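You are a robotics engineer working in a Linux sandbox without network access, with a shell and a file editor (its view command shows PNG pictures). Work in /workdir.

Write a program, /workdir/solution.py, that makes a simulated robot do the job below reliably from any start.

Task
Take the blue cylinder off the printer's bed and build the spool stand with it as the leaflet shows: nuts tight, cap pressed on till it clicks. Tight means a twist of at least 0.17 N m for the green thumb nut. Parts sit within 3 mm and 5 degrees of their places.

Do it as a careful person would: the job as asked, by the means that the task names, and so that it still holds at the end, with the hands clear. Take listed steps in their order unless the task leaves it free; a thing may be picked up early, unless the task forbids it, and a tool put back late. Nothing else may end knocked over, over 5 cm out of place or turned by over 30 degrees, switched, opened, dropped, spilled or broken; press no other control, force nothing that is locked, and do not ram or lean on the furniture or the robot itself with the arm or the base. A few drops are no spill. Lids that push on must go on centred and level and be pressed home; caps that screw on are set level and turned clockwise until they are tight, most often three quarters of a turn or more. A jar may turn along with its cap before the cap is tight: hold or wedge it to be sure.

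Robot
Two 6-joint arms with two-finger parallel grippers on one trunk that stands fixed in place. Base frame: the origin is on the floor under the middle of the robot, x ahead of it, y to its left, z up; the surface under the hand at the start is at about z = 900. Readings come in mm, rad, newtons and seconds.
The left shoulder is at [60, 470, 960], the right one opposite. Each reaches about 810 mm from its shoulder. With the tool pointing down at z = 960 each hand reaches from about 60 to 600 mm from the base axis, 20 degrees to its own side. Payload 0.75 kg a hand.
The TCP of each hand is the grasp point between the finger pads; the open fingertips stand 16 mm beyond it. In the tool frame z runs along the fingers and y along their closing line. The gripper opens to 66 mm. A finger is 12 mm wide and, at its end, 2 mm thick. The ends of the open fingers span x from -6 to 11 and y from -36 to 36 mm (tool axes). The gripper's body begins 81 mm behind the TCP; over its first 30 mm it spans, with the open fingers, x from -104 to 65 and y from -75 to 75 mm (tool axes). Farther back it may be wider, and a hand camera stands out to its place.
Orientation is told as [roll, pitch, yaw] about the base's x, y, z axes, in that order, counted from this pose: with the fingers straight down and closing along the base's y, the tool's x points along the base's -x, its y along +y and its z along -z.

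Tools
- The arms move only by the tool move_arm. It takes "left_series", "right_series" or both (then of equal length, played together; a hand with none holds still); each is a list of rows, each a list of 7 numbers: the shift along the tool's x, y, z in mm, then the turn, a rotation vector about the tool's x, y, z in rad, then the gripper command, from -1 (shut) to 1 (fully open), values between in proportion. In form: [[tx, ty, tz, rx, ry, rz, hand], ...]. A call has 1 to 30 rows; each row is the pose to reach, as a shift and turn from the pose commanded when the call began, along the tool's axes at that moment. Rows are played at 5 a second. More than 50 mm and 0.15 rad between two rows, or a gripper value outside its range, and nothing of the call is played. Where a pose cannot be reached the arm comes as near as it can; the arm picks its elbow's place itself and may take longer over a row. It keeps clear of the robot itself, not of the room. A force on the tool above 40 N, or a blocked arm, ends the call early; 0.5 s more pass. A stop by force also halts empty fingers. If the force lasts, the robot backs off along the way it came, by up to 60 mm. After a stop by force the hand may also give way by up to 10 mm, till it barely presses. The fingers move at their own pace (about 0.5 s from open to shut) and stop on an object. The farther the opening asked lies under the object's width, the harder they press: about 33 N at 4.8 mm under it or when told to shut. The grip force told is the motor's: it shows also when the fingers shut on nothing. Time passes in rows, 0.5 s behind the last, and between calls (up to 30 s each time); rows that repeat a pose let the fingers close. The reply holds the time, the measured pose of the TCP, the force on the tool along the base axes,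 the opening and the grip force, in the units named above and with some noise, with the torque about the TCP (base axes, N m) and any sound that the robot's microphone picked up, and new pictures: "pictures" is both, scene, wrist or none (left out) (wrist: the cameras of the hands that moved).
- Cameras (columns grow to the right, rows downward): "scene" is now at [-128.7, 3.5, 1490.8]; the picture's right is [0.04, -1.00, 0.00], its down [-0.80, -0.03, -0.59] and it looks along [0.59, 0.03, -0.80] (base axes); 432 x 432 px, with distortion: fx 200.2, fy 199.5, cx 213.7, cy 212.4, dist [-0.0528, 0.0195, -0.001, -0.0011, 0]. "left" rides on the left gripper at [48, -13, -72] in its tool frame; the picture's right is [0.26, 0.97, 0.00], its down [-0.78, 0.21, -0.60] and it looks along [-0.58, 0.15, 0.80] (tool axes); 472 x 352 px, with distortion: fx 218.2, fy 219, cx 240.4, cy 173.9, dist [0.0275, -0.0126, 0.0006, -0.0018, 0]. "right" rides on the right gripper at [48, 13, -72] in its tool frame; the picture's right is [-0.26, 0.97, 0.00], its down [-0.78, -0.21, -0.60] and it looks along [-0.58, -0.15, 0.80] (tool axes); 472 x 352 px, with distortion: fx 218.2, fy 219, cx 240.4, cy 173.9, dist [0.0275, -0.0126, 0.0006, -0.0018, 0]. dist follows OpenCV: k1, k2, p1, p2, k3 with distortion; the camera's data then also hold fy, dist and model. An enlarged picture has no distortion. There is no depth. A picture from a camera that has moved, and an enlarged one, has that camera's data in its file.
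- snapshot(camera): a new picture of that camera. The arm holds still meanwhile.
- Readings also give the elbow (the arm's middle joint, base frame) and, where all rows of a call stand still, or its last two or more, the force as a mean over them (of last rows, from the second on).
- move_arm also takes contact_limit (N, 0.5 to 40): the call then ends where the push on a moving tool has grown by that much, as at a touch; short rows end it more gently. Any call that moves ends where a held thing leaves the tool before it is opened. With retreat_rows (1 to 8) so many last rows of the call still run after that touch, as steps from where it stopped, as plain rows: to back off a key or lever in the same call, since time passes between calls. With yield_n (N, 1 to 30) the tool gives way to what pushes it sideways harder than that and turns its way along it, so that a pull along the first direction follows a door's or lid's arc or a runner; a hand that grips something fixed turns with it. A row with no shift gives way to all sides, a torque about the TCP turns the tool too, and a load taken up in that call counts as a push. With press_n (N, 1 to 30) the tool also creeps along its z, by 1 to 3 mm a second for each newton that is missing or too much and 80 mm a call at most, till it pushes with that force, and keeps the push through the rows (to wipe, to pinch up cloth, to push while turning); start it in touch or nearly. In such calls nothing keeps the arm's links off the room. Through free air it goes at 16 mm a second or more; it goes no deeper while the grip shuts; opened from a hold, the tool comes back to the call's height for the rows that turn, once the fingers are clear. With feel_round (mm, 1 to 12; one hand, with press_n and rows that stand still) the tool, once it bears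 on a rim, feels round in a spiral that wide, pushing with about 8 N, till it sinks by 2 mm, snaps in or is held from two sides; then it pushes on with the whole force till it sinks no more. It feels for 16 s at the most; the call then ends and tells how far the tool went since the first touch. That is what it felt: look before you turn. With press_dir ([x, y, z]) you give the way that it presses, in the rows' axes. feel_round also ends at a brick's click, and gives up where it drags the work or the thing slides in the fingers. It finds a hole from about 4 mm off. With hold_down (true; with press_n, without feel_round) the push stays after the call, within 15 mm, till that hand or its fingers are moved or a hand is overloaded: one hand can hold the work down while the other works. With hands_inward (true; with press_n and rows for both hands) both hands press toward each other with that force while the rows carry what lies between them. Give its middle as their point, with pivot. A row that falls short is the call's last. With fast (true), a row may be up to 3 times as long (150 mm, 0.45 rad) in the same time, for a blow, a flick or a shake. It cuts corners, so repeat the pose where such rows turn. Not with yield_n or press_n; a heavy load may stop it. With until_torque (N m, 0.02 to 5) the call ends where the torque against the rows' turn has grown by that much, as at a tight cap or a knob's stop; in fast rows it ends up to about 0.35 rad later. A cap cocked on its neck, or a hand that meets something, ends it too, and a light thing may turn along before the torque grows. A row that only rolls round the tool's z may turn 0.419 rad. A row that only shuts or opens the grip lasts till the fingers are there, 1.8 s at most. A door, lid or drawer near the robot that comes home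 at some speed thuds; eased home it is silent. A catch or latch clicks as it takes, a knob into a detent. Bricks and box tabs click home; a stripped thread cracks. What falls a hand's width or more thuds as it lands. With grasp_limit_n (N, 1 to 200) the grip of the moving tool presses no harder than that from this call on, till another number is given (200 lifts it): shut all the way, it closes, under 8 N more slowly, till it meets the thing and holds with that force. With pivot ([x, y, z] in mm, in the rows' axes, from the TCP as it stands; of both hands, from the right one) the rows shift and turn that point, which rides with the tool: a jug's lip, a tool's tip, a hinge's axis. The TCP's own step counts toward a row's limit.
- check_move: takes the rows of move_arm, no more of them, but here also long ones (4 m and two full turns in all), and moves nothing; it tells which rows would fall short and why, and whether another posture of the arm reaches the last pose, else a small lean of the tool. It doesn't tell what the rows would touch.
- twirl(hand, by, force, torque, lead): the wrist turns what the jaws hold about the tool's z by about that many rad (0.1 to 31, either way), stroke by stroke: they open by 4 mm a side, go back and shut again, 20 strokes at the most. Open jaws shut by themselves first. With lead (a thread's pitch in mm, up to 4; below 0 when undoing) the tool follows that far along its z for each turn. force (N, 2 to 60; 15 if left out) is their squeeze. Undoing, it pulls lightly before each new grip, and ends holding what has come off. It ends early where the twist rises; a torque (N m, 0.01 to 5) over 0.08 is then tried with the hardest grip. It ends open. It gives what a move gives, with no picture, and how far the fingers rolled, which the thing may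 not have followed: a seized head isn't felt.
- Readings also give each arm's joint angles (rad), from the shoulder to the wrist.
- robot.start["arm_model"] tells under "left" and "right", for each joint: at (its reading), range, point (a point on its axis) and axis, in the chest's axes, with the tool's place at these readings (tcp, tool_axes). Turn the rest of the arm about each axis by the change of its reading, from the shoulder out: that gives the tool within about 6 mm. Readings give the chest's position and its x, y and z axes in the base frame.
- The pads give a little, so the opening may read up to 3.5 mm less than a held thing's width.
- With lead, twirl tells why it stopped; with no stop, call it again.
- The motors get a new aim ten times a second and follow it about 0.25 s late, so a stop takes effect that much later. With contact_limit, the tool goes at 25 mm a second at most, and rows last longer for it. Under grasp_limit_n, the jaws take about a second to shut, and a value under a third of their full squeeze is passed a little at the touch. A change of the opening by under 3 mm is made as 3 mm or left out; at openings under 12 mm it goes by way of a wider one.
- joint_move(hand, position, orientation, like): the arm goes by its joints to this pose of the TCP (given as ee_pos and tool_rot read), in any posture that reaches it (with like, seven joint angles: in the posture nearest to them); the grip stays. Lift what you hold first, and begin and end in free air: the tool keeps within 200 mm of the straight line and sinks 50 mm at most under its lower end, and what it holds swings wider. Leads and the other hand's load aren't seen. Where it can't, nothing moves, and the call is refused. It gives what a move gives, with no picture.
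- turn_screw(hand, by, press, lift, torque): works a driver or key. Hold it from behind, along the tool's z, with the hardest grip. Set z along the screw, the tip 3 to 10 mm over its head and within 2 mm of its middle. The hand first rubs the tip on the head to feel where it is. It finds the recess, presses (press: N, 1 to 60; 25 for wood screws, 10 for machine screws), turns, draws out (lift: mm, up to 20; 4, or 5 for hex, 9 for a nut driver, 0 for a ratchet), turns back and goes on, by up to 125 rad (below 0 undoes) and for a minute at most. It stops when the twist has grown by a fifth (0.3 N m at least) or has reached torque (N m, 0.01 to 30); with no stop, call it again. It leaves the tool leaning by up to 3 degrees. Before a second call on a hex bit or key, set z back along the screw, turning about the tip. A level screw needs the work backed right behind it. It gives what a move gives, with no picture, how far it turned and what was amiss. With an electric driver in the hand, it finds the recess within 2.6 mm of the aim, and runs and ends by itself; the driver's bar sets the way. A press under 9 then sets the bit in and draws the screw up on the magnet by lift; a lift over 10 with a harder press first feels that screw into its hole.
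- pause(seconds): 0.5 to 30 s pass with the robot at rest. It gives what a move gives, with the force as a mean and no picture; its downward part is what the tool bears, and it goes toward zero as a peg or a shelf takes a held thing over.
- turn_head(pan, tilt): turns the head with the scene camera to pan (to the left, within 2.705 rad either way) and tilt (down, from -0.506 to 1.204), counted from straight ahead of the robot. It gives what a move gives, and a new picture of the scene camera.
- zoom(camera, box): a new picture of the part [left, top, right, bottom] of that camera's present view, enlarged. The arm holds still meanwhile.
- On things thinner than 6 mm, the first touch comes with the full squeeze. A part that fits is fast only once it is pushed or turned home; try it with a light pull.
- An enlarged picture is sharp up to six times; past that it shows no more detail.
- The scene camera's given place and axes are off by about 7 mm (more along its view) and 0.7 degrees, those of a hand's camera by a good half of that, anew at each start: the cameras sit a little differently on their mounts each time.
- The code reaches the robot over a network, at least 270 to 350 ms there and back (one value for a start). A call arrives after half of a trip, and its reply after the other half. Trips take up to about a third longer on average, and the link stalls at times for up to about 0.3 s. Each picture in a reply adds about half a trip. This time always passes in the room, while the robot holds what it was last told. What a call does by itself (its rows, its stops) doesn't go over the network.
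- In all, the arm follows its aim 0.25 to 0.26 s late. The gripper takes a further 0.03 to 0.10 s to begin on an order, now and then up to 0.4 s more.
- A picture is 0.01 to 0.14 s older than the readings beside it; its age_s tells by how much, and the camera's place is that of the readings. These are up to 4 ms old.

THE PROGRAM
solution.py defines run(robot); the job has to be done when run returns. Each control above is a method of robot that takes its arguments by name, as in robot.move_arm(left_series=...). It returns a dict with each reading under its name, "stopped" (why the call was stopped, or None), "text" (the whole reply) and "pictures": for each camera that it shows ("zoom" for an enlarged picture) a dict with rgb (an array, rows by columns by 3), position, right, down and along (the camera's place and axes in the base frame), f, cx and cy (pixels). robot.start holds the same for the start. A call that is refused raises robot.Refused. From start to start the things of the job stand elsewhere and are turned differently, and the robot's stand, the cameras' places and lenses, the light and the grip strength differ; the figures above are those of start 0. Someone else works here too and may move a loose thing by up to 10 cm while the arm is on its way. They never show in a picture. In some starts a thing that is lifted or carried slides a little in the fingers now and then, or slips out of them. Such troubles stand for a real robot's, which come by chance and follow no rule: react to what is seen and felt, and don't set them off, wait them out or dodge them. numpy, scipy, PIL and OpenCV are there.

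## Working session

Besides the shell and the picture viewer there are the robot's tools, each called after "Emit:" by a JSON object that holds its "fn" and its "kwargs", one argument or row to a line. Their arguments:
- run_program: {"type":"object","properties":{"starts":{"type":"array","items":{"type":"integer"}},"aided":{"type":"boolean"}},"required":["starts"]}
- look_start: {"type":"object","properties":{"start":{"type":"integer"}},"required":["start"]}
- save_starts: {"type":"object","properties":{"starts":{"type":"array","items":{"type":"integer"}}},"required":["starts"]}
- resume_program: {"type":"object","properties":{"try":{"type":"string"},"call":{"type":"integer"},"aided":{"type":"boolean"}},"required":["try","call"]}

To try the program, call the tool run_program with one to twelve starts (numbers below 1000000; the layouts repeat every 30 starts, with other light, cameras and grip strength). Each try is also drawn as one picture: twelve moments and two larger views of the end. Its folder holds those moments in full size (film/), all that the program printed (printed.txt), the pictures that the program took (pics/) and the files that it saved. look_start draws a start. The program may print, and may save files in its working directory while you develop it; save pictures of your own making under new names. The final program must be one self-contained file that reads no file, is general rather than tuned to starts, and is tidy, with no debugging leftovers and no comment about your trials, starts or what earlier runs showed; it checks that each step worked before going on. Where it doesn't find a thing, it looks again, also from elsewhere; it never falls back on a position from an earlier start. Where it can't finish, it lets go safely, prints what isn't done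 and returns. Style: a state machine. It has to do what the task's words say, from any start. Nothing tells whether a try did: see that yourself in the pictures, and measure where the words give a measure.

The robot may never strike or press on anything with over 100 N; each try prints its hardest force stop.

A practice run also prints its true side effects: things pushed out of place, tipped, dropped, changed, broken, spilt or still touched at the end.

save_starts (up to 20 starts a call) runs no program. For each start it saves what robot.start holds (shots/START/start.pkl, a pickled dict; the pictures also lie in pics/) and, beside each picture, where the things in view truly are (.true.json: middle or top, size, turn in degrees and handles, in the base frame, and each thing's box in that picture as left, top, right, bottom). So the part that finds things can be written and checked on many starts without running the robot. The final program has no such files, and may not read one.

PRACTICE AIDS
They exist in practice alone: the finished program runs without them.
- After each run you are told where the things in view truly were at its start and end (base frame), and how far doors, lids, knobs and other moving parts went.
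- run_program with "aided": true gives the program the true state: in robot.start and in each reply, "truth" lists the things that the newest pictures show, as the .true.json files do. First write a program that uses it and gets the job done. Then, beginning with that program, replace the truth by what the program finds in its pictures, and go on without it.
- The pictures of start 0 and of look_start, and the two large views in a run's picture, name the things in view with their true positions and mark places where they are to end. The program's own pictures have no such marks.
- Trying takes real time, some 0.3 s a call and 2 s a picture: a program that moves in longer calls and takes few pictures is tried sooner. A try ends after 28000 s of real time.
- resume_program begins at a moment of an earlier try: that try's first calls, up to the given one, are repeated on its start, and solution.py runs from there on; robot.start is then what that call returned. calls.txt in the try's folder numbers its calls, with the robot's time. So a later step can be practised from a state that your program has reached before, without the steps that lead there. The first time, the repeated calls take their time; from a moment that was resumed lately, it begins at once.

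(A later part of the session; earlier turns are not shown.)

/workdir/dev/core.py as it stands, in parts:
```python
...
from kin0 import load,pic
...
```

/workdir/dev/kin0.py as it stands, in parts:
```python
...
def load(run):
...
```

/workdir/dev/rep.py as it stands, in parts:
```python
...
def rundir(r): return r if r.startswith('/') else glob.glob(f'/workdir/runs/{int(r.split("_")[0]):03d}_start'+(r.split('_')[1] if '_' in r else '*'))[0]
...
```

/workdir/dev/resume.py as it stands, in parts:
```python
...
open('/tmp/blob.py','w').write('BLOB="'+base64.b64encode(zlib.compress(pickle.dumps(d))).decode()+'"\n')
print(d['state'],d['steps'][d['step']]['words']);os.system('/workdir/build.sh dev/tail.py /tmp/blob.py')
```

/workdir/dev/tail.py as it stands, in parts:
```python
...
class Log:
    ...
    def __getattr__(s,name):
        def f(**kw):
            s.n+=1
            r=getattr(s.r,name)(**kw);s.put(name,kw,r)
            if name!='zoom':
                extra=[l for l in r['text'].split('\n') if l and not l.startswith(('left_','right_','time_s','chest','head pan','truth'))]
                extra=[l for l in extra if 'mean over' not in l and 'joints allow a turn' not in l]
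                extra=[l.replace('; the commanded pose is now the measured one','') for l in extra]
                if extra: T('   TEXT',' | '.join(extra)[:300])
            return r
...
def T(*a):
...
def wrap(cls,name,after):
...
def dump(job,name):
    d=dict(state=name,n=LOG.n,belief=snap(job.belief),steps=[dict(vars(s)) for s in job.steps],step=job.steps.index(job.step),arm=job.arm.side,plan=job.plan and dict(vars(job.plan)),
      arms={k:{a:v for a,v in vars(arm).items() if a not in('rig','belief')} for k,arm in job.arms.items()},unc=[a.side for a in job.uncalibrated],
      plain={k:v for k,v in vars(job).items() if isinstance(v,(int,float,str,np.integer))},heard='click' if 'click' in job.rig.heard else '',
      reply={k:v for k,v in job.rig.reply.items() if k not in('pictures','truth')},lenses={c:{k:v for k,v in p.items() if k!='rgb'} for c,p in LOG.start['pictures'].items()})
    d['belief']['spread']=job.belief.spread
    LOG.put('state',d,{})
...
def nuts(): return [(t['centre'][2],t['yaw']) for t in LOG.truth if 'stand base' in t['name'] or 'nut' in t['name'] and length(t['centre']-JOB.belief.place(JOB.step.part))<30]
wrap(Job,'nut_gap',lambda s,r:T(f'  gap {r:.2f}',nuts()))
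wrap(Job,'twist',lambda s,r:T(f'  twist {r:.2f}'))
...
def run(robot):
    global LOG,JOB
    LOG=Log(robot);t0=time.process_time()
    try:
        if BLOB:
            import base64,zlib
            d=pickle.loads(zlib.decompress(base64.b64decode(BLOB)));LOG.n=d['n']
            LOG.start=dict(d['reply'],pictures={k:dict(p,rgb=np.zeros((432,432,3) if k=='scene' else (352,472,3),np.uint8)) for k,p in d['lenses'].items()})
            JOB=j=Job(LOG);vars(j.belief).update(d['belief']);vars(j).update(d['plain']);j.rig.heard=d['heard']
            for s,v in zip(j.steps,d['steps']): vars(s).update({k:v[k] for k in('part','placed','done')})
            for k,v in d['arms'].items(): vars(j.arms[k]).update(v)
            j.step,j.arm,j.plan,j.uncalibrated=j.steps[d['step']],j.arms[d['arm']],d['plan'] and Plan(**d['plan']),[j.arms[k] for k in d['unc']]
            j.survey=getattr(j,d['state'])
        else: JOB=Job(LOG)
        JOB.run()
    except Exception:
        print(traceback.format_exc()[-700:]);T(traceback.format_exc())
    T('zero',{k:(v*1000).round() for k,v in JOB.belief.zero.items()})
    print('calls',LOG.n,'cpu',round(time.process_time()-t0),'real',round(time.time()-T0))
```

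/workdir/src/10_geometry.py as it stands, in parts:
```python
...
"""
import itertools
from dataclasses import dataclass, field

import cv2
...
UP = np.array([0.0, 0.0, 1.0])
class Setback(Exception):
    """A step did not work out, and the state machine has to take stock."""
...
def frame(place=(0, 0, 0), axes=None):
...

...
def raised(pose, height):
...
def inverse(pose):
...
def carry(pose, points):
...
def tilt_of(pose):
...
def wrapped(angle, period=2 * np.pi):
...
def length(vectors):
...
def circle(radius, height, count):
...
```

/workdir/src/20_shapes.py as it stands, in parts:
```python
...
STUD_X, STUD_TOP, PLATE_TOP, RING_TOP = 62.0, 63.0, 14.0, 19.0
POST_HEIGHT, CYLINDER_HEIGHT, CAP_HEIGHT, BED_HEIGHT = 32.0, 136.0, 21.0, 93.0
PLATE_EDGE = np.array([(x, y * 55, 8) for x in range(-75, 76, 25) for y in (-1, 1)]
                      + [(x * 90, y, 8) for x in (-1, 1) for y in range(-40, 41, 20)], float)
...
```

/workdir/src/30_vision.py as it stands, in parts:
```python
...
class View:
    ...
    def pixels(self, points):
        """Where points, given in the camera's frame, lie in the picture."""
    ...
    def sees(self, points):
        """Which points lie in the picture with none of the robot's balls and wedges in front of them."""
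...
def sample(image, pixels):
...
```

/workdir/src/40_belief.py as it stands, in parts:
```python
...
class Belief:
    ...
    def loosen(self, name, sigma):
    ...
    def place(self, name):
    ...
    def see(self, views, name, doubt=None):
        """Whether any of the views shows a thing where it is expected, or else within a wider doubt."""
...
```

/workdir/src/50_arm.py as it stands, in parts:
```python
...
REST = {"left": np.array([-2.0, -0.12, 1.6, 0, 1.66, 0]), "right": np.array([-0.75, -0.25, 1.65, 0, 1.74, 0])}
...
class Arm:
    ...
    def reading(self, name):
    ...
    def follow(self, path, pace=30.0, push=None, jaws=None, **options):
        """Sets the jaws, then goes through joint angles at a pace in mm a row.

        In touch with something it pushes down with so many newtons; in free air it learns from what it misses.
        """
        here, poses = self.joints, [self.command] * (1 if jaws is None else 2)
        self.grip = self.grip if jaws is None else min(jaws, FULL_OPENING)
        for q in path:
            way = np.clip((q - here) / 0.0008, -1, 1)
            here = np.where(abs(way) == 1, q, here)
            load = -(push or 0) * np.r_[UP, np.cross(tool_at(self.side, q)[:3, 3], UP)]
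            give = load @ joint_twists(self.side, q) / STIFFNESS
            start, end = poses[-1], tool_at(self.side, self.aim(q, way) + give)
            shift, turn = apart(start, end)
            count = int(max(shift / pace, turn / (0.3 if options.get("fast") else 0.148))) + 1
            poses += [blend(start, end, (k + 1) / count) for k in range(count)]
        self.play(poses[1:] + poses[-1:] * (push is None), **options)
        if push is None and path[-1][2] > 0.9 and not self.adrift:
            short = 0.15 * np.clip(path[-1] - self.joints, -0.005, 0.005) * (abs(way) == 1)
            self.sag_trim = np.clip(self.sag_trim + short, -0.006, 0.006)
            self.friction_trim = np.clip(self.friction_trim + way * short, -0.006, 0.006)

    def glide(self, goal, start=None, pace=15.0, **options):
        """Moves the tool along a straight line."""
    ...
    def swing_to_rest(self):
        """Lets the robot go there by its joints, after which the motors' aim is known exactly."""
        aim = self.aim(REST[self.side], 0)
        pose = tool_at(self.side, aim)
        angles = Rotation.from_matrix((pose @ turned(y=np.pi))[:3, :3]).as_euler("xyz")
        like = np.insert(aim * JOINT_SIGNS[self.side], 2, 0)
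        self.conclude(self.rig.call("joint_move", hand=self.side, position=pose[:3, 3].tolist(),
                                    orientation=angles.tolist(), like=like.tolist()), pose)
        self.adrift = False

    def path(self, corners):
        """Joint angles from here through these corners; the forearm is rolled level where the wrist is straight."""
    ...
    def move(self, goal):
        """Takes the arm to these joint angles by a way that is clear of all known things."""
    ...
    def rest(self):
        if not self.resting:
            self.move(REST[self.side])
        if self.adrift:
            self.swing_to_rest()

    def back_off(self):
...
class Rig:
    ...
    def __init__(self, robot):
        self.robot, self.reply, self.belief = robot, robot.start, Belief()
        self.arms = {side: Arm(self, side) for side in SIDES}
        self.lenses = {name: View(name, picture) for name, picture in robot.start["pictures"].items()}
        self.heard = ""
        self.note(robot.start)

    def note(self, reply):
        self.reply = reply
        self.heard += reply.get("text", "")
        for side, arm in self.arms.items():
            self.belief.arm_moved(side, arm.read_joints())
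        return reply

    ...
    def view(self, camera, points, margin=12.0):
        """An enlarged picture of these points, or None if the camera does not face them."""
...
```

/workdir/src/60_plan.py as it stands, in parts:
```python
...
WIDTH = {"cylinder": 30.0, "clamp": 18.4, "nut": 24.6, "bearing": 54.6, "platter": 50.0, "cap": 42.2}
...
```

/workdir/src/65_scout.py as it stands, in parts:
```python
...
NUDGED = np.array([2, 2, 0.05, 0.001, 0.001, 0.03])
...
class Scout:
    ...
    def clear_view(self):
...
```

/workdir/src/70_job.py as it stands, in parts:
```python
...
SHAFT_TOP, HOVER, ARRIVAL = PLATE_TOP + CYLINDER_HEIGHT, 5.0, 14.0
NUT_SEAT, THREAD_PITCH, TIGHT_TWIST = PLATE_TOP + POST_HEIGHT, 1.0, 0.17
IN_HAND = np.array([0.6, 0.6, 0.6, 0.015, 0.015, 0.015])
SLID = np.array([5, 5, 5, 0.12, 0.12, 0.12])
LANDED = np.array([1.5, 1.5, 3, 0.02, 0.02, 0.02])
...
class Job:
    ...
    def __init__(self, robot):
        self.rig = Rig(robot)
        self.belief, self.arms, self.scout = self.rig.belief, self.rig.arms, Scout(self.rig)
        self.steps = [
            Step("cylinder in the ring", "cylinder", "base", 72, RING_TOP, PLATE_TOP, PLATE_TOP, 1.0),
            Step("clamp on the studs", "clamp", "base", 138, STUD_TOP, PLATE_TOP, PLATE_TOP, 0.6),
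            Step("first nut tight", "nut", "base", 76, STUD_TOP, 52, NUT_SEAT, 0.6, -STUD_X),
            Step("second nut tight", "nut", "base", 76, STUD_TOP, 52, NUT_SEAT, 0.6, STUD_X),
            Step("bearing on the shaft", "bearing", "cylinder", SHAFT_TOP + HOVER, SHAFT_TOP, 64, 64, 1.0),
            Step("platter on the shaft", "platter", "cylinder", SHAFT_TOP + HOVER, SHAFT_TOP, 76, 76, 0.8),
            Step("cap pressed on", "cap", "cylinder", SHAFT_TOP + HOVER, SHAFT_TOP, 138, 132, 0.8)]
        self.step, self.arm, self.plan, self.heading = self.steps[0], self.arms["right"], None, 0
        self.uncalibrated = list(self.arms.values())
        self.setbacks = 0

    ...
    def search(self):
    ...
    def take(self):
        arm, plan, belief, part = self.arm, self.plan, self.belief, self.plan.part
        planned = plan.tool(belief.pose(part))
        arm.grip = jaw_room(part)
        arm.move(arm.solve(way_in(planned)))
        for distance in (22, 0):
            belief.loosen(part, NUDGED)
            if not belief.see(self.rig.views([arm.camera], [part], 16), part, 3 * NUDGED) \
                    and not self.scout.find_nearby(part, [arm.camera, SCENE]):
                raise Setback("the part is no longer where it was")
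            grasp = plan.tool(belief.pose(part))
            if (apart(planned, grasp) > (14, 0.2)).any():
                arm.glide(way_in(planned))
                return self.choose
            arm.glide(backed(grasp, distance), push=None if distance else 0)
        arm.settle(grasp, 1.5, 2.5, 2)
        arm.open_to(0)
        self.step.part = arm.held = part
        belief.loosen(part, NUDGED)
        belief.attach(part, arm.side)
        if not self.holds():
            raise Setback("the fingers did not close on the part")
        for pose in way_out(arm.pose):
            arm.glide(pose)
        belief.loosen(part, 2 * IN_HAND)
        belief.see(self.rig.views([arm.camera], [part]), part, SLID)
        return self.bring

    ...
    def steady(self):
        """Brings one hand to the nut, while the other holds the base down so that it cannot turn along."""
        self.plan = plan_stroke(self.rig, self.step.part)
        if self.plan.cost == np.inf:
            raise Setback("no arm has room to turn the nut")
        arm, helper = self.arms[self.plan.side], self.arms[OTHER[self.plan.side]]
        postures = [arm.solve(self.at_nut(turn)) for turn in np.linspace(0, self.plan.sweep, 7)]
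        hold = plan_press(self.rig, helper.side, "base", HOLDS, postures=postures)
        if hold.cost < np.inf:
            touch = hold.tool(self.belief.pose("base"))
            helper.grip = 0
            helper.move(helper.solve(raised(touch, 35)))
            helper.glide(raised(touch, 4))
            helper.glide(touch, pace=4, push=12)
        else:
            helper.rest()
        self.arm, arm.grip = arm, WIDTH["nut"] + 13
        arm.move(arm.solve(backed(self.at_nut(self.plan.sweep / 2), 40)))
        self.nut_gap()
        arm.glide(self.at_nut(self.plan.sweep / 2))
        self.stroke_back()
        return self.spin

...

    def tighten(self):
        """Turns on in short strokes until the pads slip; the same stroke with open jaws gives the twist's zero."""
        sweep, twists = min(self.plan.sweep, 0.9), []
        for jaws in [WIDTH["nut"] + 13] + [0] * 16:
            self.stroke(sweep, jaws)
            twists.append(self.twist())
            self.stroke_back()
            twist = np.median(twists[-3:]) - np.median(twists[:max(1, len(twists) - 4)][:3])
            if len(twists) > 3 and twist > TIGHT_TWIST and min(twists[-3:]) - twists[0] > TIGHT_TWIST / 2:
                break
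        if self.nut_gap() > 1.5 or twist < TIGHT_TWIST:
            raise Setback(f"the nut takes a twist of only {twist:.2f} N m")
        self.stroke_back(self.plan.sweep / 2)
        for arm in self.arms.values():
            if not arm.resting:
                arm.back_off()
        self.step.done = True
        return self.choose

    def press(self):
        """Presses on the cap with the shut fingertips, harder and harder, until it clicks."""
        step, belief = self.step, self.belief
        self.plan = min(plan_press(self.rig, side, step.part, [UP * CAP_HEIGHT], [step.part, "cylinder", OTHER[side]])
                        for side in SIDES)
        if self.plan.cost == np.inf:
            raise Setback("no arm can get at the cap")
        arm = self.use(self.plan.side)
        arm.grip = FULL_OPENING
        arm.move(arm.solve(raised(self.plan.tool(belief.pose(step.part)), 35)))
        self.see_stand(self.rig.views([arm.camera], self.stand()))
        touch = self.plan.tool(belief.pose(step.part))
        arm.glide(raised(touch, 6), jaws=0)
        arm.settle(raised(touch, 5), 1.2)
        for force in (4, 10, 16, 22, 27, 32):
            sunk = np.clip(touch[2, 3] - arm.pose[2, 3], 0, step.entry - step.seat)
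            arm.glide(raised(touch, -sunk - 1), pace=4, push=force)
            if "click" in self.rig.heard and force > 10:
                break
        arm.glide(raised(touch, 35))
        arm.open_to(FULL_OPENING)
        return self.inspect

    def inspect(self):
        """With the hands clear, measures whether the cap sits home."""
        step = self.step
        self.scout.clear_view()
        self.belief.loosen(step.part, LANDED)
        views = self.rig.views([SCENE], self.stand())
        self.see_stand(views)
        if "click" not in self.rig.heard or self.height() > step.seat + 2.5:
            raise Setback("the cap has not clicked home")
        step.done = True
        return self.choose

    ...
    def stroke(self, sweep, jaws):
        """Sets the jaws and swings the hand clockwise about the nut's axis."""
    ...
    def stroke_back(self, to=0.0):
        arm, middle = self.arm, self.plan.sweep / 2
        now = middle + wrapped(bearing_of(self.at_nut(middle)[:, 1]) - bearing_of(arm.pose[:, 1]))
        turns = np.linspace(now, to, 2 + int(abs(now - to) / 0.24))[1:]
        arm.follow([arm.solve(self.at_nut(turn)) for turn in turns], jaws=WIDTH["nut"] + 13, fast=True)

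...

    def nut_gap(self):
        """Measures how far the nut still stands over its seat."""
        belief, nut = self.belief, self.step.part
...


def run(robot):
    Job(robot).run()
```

```bash
cd /workdir/dev && cat drift.py; python3 - <<'E'
from rep import *
for run in ('19_3','19_12','19_1'):
    L=load(rundir(run));print(run)
    last=None
    for n,name,kw,d in L:
        if name=='state' and kw['state'] in('take','steady','press') and n<490 and (kw['step'],kw['state'])!=last:
            last=(kw['step'],kw['state'])
            print(n,kw['state'],kw['step'],*[f"{s[0]} sag{(a['sag_trim']*1000).round().astype(int)} fr{(a['friction_trim']*1000).round().astype(int)}" for s,a in kw['arms'].items()])
E
cd ..; for s in 0 3 12 21 1 7; do grep -B3 -A2 "heard: snap" runs/019_start$s/trace.txt | cut -c1-120; echo; done
```

```text
from rep import *
for run in sys.argv[1:]:
    L=load(rundir(run));G={s:max(d.get(s+'_gripper_force',0) for n,name,kw,d in L) for s in SIDES};print(run,G)
    for side in SIDES:
        out=[]
        for n,name,kw,d in L:
            if name=='state' and kw['state'] in('take','tighten','spin','finish') and kw['arm']==side:
                a=kw['arms'][side];print('  ',side[0],n,'sag',(a['sag_trim']*1000).round(),'fr',(a['friction_trim']*1000).round())
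19_3
29 take 0 l sag[ 0  0 -1  0  1  1] fr[ 0  0 -1  0 -1  1] r sag[ 0  1  0  0  0 -1] fr[ 0  1  0  0 -1  1]
50 take 1 l sag[ 0  0 -1  0  1  1] fr[ 0  0 -1  0 -1  1] r sag[ 0 -1  1  1  0  1] fr[-1  1 -1 -1 -3 -1]
78 take 2 l sag[ 0  0 -1  0  1  1] fr[ 0  0 -1  0 -1  1] r sag[-1  0  0  2  1 -1] fr[ 0  1  0  0  0 -1]
100 steady 2 l sag[ 0  0 -1  0  1  1] fr[-1  1 -2  0 -2  0] r sag[-1  0  0  2  1 -1] fr[ 0  1  0  0  0 -1]
174 take 3 l sag[ 2  0  4  1 -3 -3] fr[-2  4 -4  1  1  3] r sag[-1  0 -1  2  2 -1] fr[ 0  1  1 -1 -1 -1]
195 steady 3 l sag[ 2  0  4  1 -3 -3] fr[-2  4 -4  1  1  3] r sag[ 0  1  0  0 -1  0] fr[-1  1  1 -1  1 -1]
300 take 4 l sag[ 2 -2  5  0 -3 -3] fr[-2  1 -2  0  1  2] r sag[ 0 -1  2  2 -2  0] fr[ 0  1  1  0  2 -1]
325 take 5 l sag[ 2 -2  5  0 -3 -3] fr[-2  1 -2  0  1  2] r sag[ 0 -3  1  2 -1 -1] fr[ 0  1  1  0  0 -1]
349 take 6 l sag[ 2 -2  5  0 -3 -3] fr[-2  1 -2  0  1  2] r sag[ 0 -3  0  1 -2 -1] fr[ 0  2  2  1  2 -1]
374 press 6 l sag[ 3 -2  4  0 -3 -4] fr[-1  1 -3  0  2  1] r sag[ 0 -3  0  1 -2 -1] fr[ 0  2  2  1  2 -1]
19_12
29 take 0 l sag[ 0  0  1  0  0 -1] fr[0 1 1 0 0 1] r sag[ 0  1 -1  0  0  1] fr[ 0 -1 -1  0  0  0]
56 take 1 l sag[ 0  0  1  0  0 -1] fr[0 1 1 0 0 1] r sag[-1 -2 -1 -1  1  0] fr[-1  0  0 -2 -2 -1]
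89 take 2 l sag[ 0  0  1  0  0 -1] fr[0 1 1 0 0 1] r sag[ 1 -1 -1 -2  3  1] fr[ 0  0 -1 -2 -1 -1]
113 steady 2 l sag[ 0 -1  0  1  0  0] fr[ 0  2  1  0 -1  1] r sag[ 1 -1 -1 -2  3  1] fr[ 0  0 -1 -2 -1 -1]
219 take 3 l sag[ 0  0 -1  0 -1 -1] fr[-1  2  0 -1 -2  1] r sag[ 0  2 -2  0  3  1] fr[ 0  1 -3  0  0  1]
244 steady 3 l sag[ 0  0 -1  0 -1 -1] fr[-1  2  0 -1 -2  1] r sag[ 0  0 -2 -1  2  1] fr[ 0 -1 -2  1 -1  0]
401 take 4 l sag[-5  5  0  2 -2 -5] fr[ 5  5  1 -2  2  6] r sag[ 0  1 -1 -1  0  0] fr[ 0  0 -1  1  0 -1]
427 take 5 l sag[-5  5  0  2 -2 -5] fr[ 5  5  1 -2  2  6] r sag[ 1  0  0 -1  0  1] fr[ 0  0 -2 -1  0 -3]
453 take 6 l sag[-5  1  1  1 -3 -5] fr[ 5  6  2 -2  3  5] r sag[ 1  0  0 -1  0  1] fr[ 0  0 -2 -1  0 -3]
476 press 6 l sag[-3 -2  3  2 -5 -5] fr[4 4 0 0 1 3] r sag[ 1  0  0 -1  0  1] fr[ 0  0 -2 -1  0 -3]
19_1
29 take 0 l sag[ 0 -1  0  0  0 -1] fr[-1  0 -1 -1 -1 -1] r sag[ 0  1  0  0 -1  0] fr[0 1 0 0 1 0]
55 take 1 l sag[ 0 -1  0  0  0 -1] fr[-1  0 -1 -1 -1 -1] r sag[ 2 -2 -1  3  0 -2] fr[1 0 0 2 0 1]
91 take 2 l sag[ 0 -1  0  0  0 -1] fr[-1  0 -1 -1 -1 -1] r sag[ 0  0 -3  2  2 -1] fr[ 0  3  1 -1 -2 -2]
114 steady 2 l sag[ 1 -1  2 -1 -3  2] fr[ 0  1 -1  0  0  2] r sag[ 0  0 -3  2  2 -1] fr[ 0  3  1 -1 -2 -2]
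177 take 3 l sag[-1  1 -1  0  0  0] fr[ 0  2  1 -1  2  1] r sag[-1  1 -3  2  2 -1] fr[ 0  3  1 -1 -1 -2]
199 steady 3 l sag[-1  1 -1  0  0  0] fr[ 0  2  1 -1  2  1] r sag[-1  1 -4  5  0 -4] fr[ 0  1  3  0  2 -4]
272 take 4 l sag[ 0  1 -1  0 -1  0] fr[ 1  2  1 -1  3  1] r sag[ 0  2 -6  4  2 -3] fr[ 0  0  1  0  1 -3]
299 take 5 l sag[ 0 -1 -2  0  1  0] fr[ 1  1  0 -1  1 -1] r sag[ 0  2 -6  4  2 -3] fr[ 0  0  1  0  1 -3]
325 take 6 l sag[ 0  0 -4 -2  3  3] fr[ 1  4 -1  0 -3  0] r sag[ 0  2 -6  4  2 -3] fr[ 0  0  1  0  1 -3]
351 press 6 l sag[ 1  3 -6 -2  5  2] fr[ 0  3  0 -2 -1  2] r sag[ 0  2 -6  4  2 -3] fr[ 0  0  1  0  1 -3]
 323  743.5   see l cylinder NO q0.00 s0.00 c0 e[-4.2  1.   0.5] tilt1/0
 324  746.5   go l [ 381.7    6.7 1079.7] miss[-0.   0.2 -0. ] dq[ 1  0 -1 -1  2 -2] F[ 11 -14   6] Tz-0.04 o0.0
 325  748.5   go l [ 381.8    6.6 1072.7] miss[-1.   1.7  3.7] dq[ 1 -6 -3 -2 10  2] F[  9 -13  10] Tz0.03 o0.0
 326  751.3    TEXT heard: snap
 326  751.3   go l [ 381.8    6.6 1072.7] miss[-2.4  3.7  2.3] dq[  0 -12   8   2  11   3] F[ 0  0 14] Tz-0.02 o0.0
 327  752.7   go l [ 381.8    6.6 1072.7] miss[-2.5  4.1  2.3] dq[  0 -11   5   2  16  -3] F[-4  7 13] Tz-0.04 o0.0

 377  867.5   see r cylinder NO q0.00 s0.00 c0 e[-3.9  5.   0.3] tilt0/0
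 378  870.5   go r [ 412.  -113.6 1080.2] miss[-0.  -0.4  1.2] dq[ 1 -6  6 -5 -6  3] F[13 13  8] Tz-0.04 o0.0
 379  873.0   go r [ 412.  -113.7 1073.3] miss[-1.1 -0.6  1.9] dq[ 0 -1 -5  2  9 -2] F[2 2 6] Tz-0.03 o0.0
 380  874.6    TEXT heard: snap
 380  874.6   go r [ 412.  -113.7 1073.3] miss[-0.7 -0.8  0.2] dq[ 0 -1  1  0  4 -1] F[ 4  6 24] Tz0.0 o0.0
 381  876.0   go r [ 412.  -113.7 1072.5] miss[-0.9 -0.9  1. ] dq[ 0 -2 -1  0  7 -2] F[ 5  6 29] Tz0.05 o0.0

 479 1082.0   see r nut b ok q0.72 s0.29 c32 e[0.9 3.3 0.5] tilt1/0
 479 1082.0   see r cylinder NO q0.00 s0.00 c0 e[ 1.1  3.  -0.3] tilt0/0
 480 1085.1   go r [ 419.1  -20.7 1078.7] miss[ 0.3 -0.4 -0.1] dq[-2 -2  4  3 -5 -2] F[1 1 4] Tz0.01 o0.0
 481 1087.0    TEXT heard: snap
 481 1087.0   go r [ 419.1  -20.8 1071.8] miss[ 0.4 -0.2  3.8] dq[ 0 -3 -7 -5  5 -2] F[ 6  6 14] Tz-0.01 o0.0
 482 1088.8   go r [ 419.1  -20.8 1071.8] miss[-0.8 -1.3  4.1] dq[ 0 -6 -5 -2 10 -3] F[ 5  6 19] Tz-0.04 o0.0

 397  960.3   go r [ 513.4  -15.  1077.3] miss[-0.1  0.   1.8] dq[-1 -2 -2  5  1 -9] F[14 14  4] Tz-0.01 o0.0
 398  961.9   go r [ 513.4  -15.2 1076.4] miss[ 0.8  0.1 -0.2] dq[ 0  2 -1 -5 -3  7] F[1 1 5] Tz0.0 o0.0
 399  964.2   go r [ 513.4  -15.2 1070.4] miss[-1.9 -2.9  5.4] dq[  0 -15   6  -7   8   0] F[12 12 10] Tz0.04 o0.0
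 400  967.0    TEXT heard: snap
 400  967.0   go r [ 513.4  -15.2 1070.4] miss[-2.8 -3.5  4.1] dq[  0 -15   7  -4  14   0] F[ -9 -10  10] Tz0.02 o0.0
 401  969.0   go r [ 513.4  -15.2 1070.4] miss[-4.  -4.5  4.1] dq[  0 -15   2  -2  31   0] F[ 6  5 27] Tz0.03 o0.0

 354  792.1   go l [ 424.    60.4 1079.5] miss[ 0.5  1.6 -0.2] dq[ 3 -3  5 -1 -2  6] F[ 11 -12   4] Tz0.01 o0.0
 355  793.6   go l [ 424.    60.2 1078.5] miss[-1.4 -1.1  0.8] dq[-3 -3  3 -1 -4 -1] F[-2  2  2] Tz-0.06 o0.0
 356  794.8   go l [ 424.    60.2 1078.5] miss[-0.2 -0.4  0.4] dq[-1 -2  3  0 -5  0] F[-2  0  2] Tz0.0 o0.0
 357  797.1    TEXT heard: snap
 357  797.1   go l [ 424.    60.2 1072.5] miss[-0.6  0.6  1.9] dq[ 0 -7  6 -2 -5  1] F[ 6 -7 19] Tz0.04 o0.0
 358  798.3   go l [ 424.    60.2 1072.5] miss[-1.7  1.8  2.2] dq[ 0 -7  3 -2  7  1] F[-3  2 10] Tz0.0 o0.0

 336  809.3   see l cylinder NO q0.00 s0.00 c0 e[ 3.8 -1.6  0.3] tilt0/0
 337  812.3   go l [ 463.9   21.  1078.6] miss[-0.2  0.5 -0.9] dq[-1  0  3  5  1 -8] F[ 13 -13   6] Tz-0.02 o0.0
 338  814.4   go l [ 463.9   21.  1071.8] miss[-1.6  1.   3.2] dq[-1 -7  0  0  7  1] F[ 11 -12   9] Tz0.03 o0.0
 339  817.3    TEXT heard: snap
 339  817.3   go l [ 463.9   21.  1071.8] miss[-2.1  2.4  2.1] dq[ 0 -9  5  0 10  0] F[ 2 -3 15] Tz0.02 o0.0
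 340  819.0   go l [ 463.9   21.  1071.8] miss[-2.4  2.9  2. ] dq[  0 -10   6   2  11  -1] F[ 8 -8 25] Tz0.0 o0.0
```

```bash
cd /workdir && python3 - <<'E'
import re
p='src/70_job.py';s=open(p).read()
s=s.replace('SHAFT_TOP, 138, 132, 0.8)]','SHAFT_TOP, 137.5, 135.5, 0.8)]')
s=s.replace('''NUT_SEAT, THREAD_PITCH, TIGHT_TWIST = PLATE_TOP + POST_HEIGHT, 1.0, 0.17
''','''NUT_SEAT, NUT_ROOM, THREAD_PITCH = PLATE_TOP + POST_HEIGHT, WIDTH["nut"] + 13, 1.0
TIGHT_TWIST, SLIP_TWIST_PER_NEWTON = 0.17, 0.011
''')
a=s.index('    def tighten(self):');b=s.index('    def press(self):')
s=s[:a]+'''    def tighten(self):
        """Turns on in short strokes until the nut's ribs stand still under the slipping pads.

        The twist is read against the same stroke with open jaws. Where the joints' friction hides it,
        a further slipping stroke has to prove it.
        """
        sweep = RIB * (min(int(self.plan.sweep / RIB - 0.4), 3) + 0.5)
        twists, ribs, gaps = [], [], []
        for jaws in [NUT_ROOM] + [0] * 18:
            self.stroke(sweep, jaws)
            twists.append(self.twist())
            slip_twist = SLIP_TWIST_PER_NEWTON * self.arm.reading("gripper_force")
            self.stroke_back()
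            for series, value in zip((gaps, ribs), self.see_nut()):
                series.append(value)
            still = len(list(itertools.takewhile(lambda turn: abs(wrapped(turn, RIB)) < RIB / 6, np.diff(ribs[::-1]))))
            twist = max(max(twists[-4:]) - twists[0], slip_twist * (still > 2))
            if still > 1 and twist > TIGHT_TWIST and np.mean(gaps[-3:]) < 1:
                break
        else:
            raise Setback("the nut does not get tight")
        self.step.done = True
        self.stroke_back(self.plan.sweep / 2)
        for arm in self.arms.values():
            if not arm.resting:
                arm.back_off()
        self.scout.clear_view()
        return self.choose

'''+s[b:]
s=s.replace('WIDTH["nut"] + 13\n        arm.move','NUT_ROOM\n        arm.move').replace('jaws=WIDTH["nut"] + 13','jaws=NUT_ROOM')
s=s.replace('''        self.nut_gap()
        arm.glide''','''        self.see_nut()
        arm.glide''').replace('self.nut_gap()','self.see_nut()[0]')
a=s.index('    def nut_gap(self):');b=s.index('def run(robot)')
s=s[:a]+'''    def see_nut(self):
        """Measures how far the nut still stands over its seat, and how its ribs are turned on the base."""
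        belief, nut = self.belief, self.step.part
        belief.loosen("base", NUDGED / 2)
        belief.loosen(nut, (0.1, 0.1, 1, 0.005, 0.005, 0))
        views = list(filter(None, [self.rig.view(self.arm.camera, carry(belief.pose(nut), circle(45, -20, 8)))]))
        belief.see(views, "base")
        belief.see(views, "clamp")
        if not belief.see(views, nut, LANDED):
            raise Setback("the nut cannot be made out")
        pose = frame(belief.place(nut), belief.pose("base")[:3, :3])
        return self.height() - self.step.seat, rib_angle(views[0], inverse(belief.pose(self.arm.camera)) @ pose)


'''+s[b:]
s=s.replace('''        for force in (4, 10, 16, 22, 27, 32):
            sunk = np.clip(touch[2, 3] - arm.pose[2, 3], 0, step.entry - step.seat)
            arm.glide(raised(touch, -sunk - 1), pace=4, push=force)
            if "click" in self.rig.heard and force > 10:
                break
''','''        for force in (4, 10, 15, 19, 23, 27):
            sunk = np.clip(touch[2, 3] - arm.pose[2, 3], 0, step.entry - step.seat)
            arm.glide(raised(touch, -sunk - 1), pace=4, push=force)
            if self.rig.clicked and force > 10 or arm.reading("ft_force")[2] > 30:
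                break
''')
s=s.replace('if "click" not in self.rig.heard or self.height() > step.seat + 2.5:','if not self.rig.clicked or self.height() > step.seat + 2.5 or tilt_of(self.belief.pose(step.part)) > 0.07:')
s=s.replace('''        self.step.part = arm.held = part
''','''        self.step.part = arm.held = part
        self.rig.clicked = False
''')
open(p,'w').write(s)
p='src/50_arm.py';s=open(p).read()
s=s.replace('self.heard = ""','self.clicked = False').replace('self.heard += reply.get("text", "")','self.clicked |= bool(re.search("heard:.*(snap|click)", reply.get("text", "")))')
s=s.replace('''        if not self.resting:
            self.move(REST[self.side])
        if self.adrift:
            self.swing_to_rest()
''','''        if self.adrift or not self.resting:
            self.move(REST[self.side])
            self.swing_to_rest()
''')
s=s.replace('''        self.adrift = False

    def path''','''        self.adrift, self.sag_trim = False, np.zeros(6)

    def path''')
s=s.replace('self.sag_trim + short, -0.006, 0.006','self.sag_trim + short, -0.009, 0.009')
open(p,'w').write(s)
p='src/10_geometry.py';s=open(p).read()
s=s.replace('import itertools\n','import itertools\nimport re\n');open(p,'w').write(s)
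p='src/20_shapes.py';s=open(p).read()
s=s.replace('PLATE_EDGE =','RIB_COUNT = 24\nRIB = 2 * np.pi / RIB_COUNT\nPLATE_EDGE =',1);open(p,'w').write(s)
p='src/30_vision.py';s=open(p).read()
s=s.rstrip('\n')+'''


def rib_angle(view, pose):
    """How the ribs of a nut at this pose in the camera's frame are turned, up to a whole rib."""
    out, eye = circle(1, 0, 360), inverse(pose)[:3, 3]
    facing, wave = (out[:, :2] @ eye[:2] / length(eye[:2]) - 0.5).clip(0), 0
    for height in (7, 9, 11):
        points = carry(pose, 12.1 * out + height * UP)
        weights = facing * view.sees(points) + 1e-9
        shades = np.log(sample(view.channels["grey"], view.pixels(points)[None])[0] + 5)
        wave += np.fft.rfft((shades - np.average(shades, weights=weights)) * weights)[RIB_COUNT]
    return -np.angle(wave) / RIB_COUNT


'''
open(p,'w').write(s)
p='dev/tail.py';s=open(p).read()
s=s.replace("heard='click' if 'click' in job.rig.heard else ''","heard=job.rig.clicked").replace("j.rig.heard=d['heard']","j.rig.clicked=bool(d['heard'])")
s=s.replace("wrap(Job,'nut_gap',lambda s,r:T(f'  gap {r:.2f}',nuts()))","wrap(Job,'see_nut',lambda s,r:T(f'  gap {r[0]:.2f} {np.degrees(r[1]):.1f}',nuts()))")
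s=s.replace("extra=[l for l in extra if 'mean over' not in l","extra=[l for l in extra if not l.startswith('stops so far') and 'mean over' not in l")
open(p,'w').write(s)
E
./build.sh dev/tail.py; python3 dev/lint.py
```

```text
attr? self SIGHT_STEPS 455
long 1434 123
long 1650 123
```

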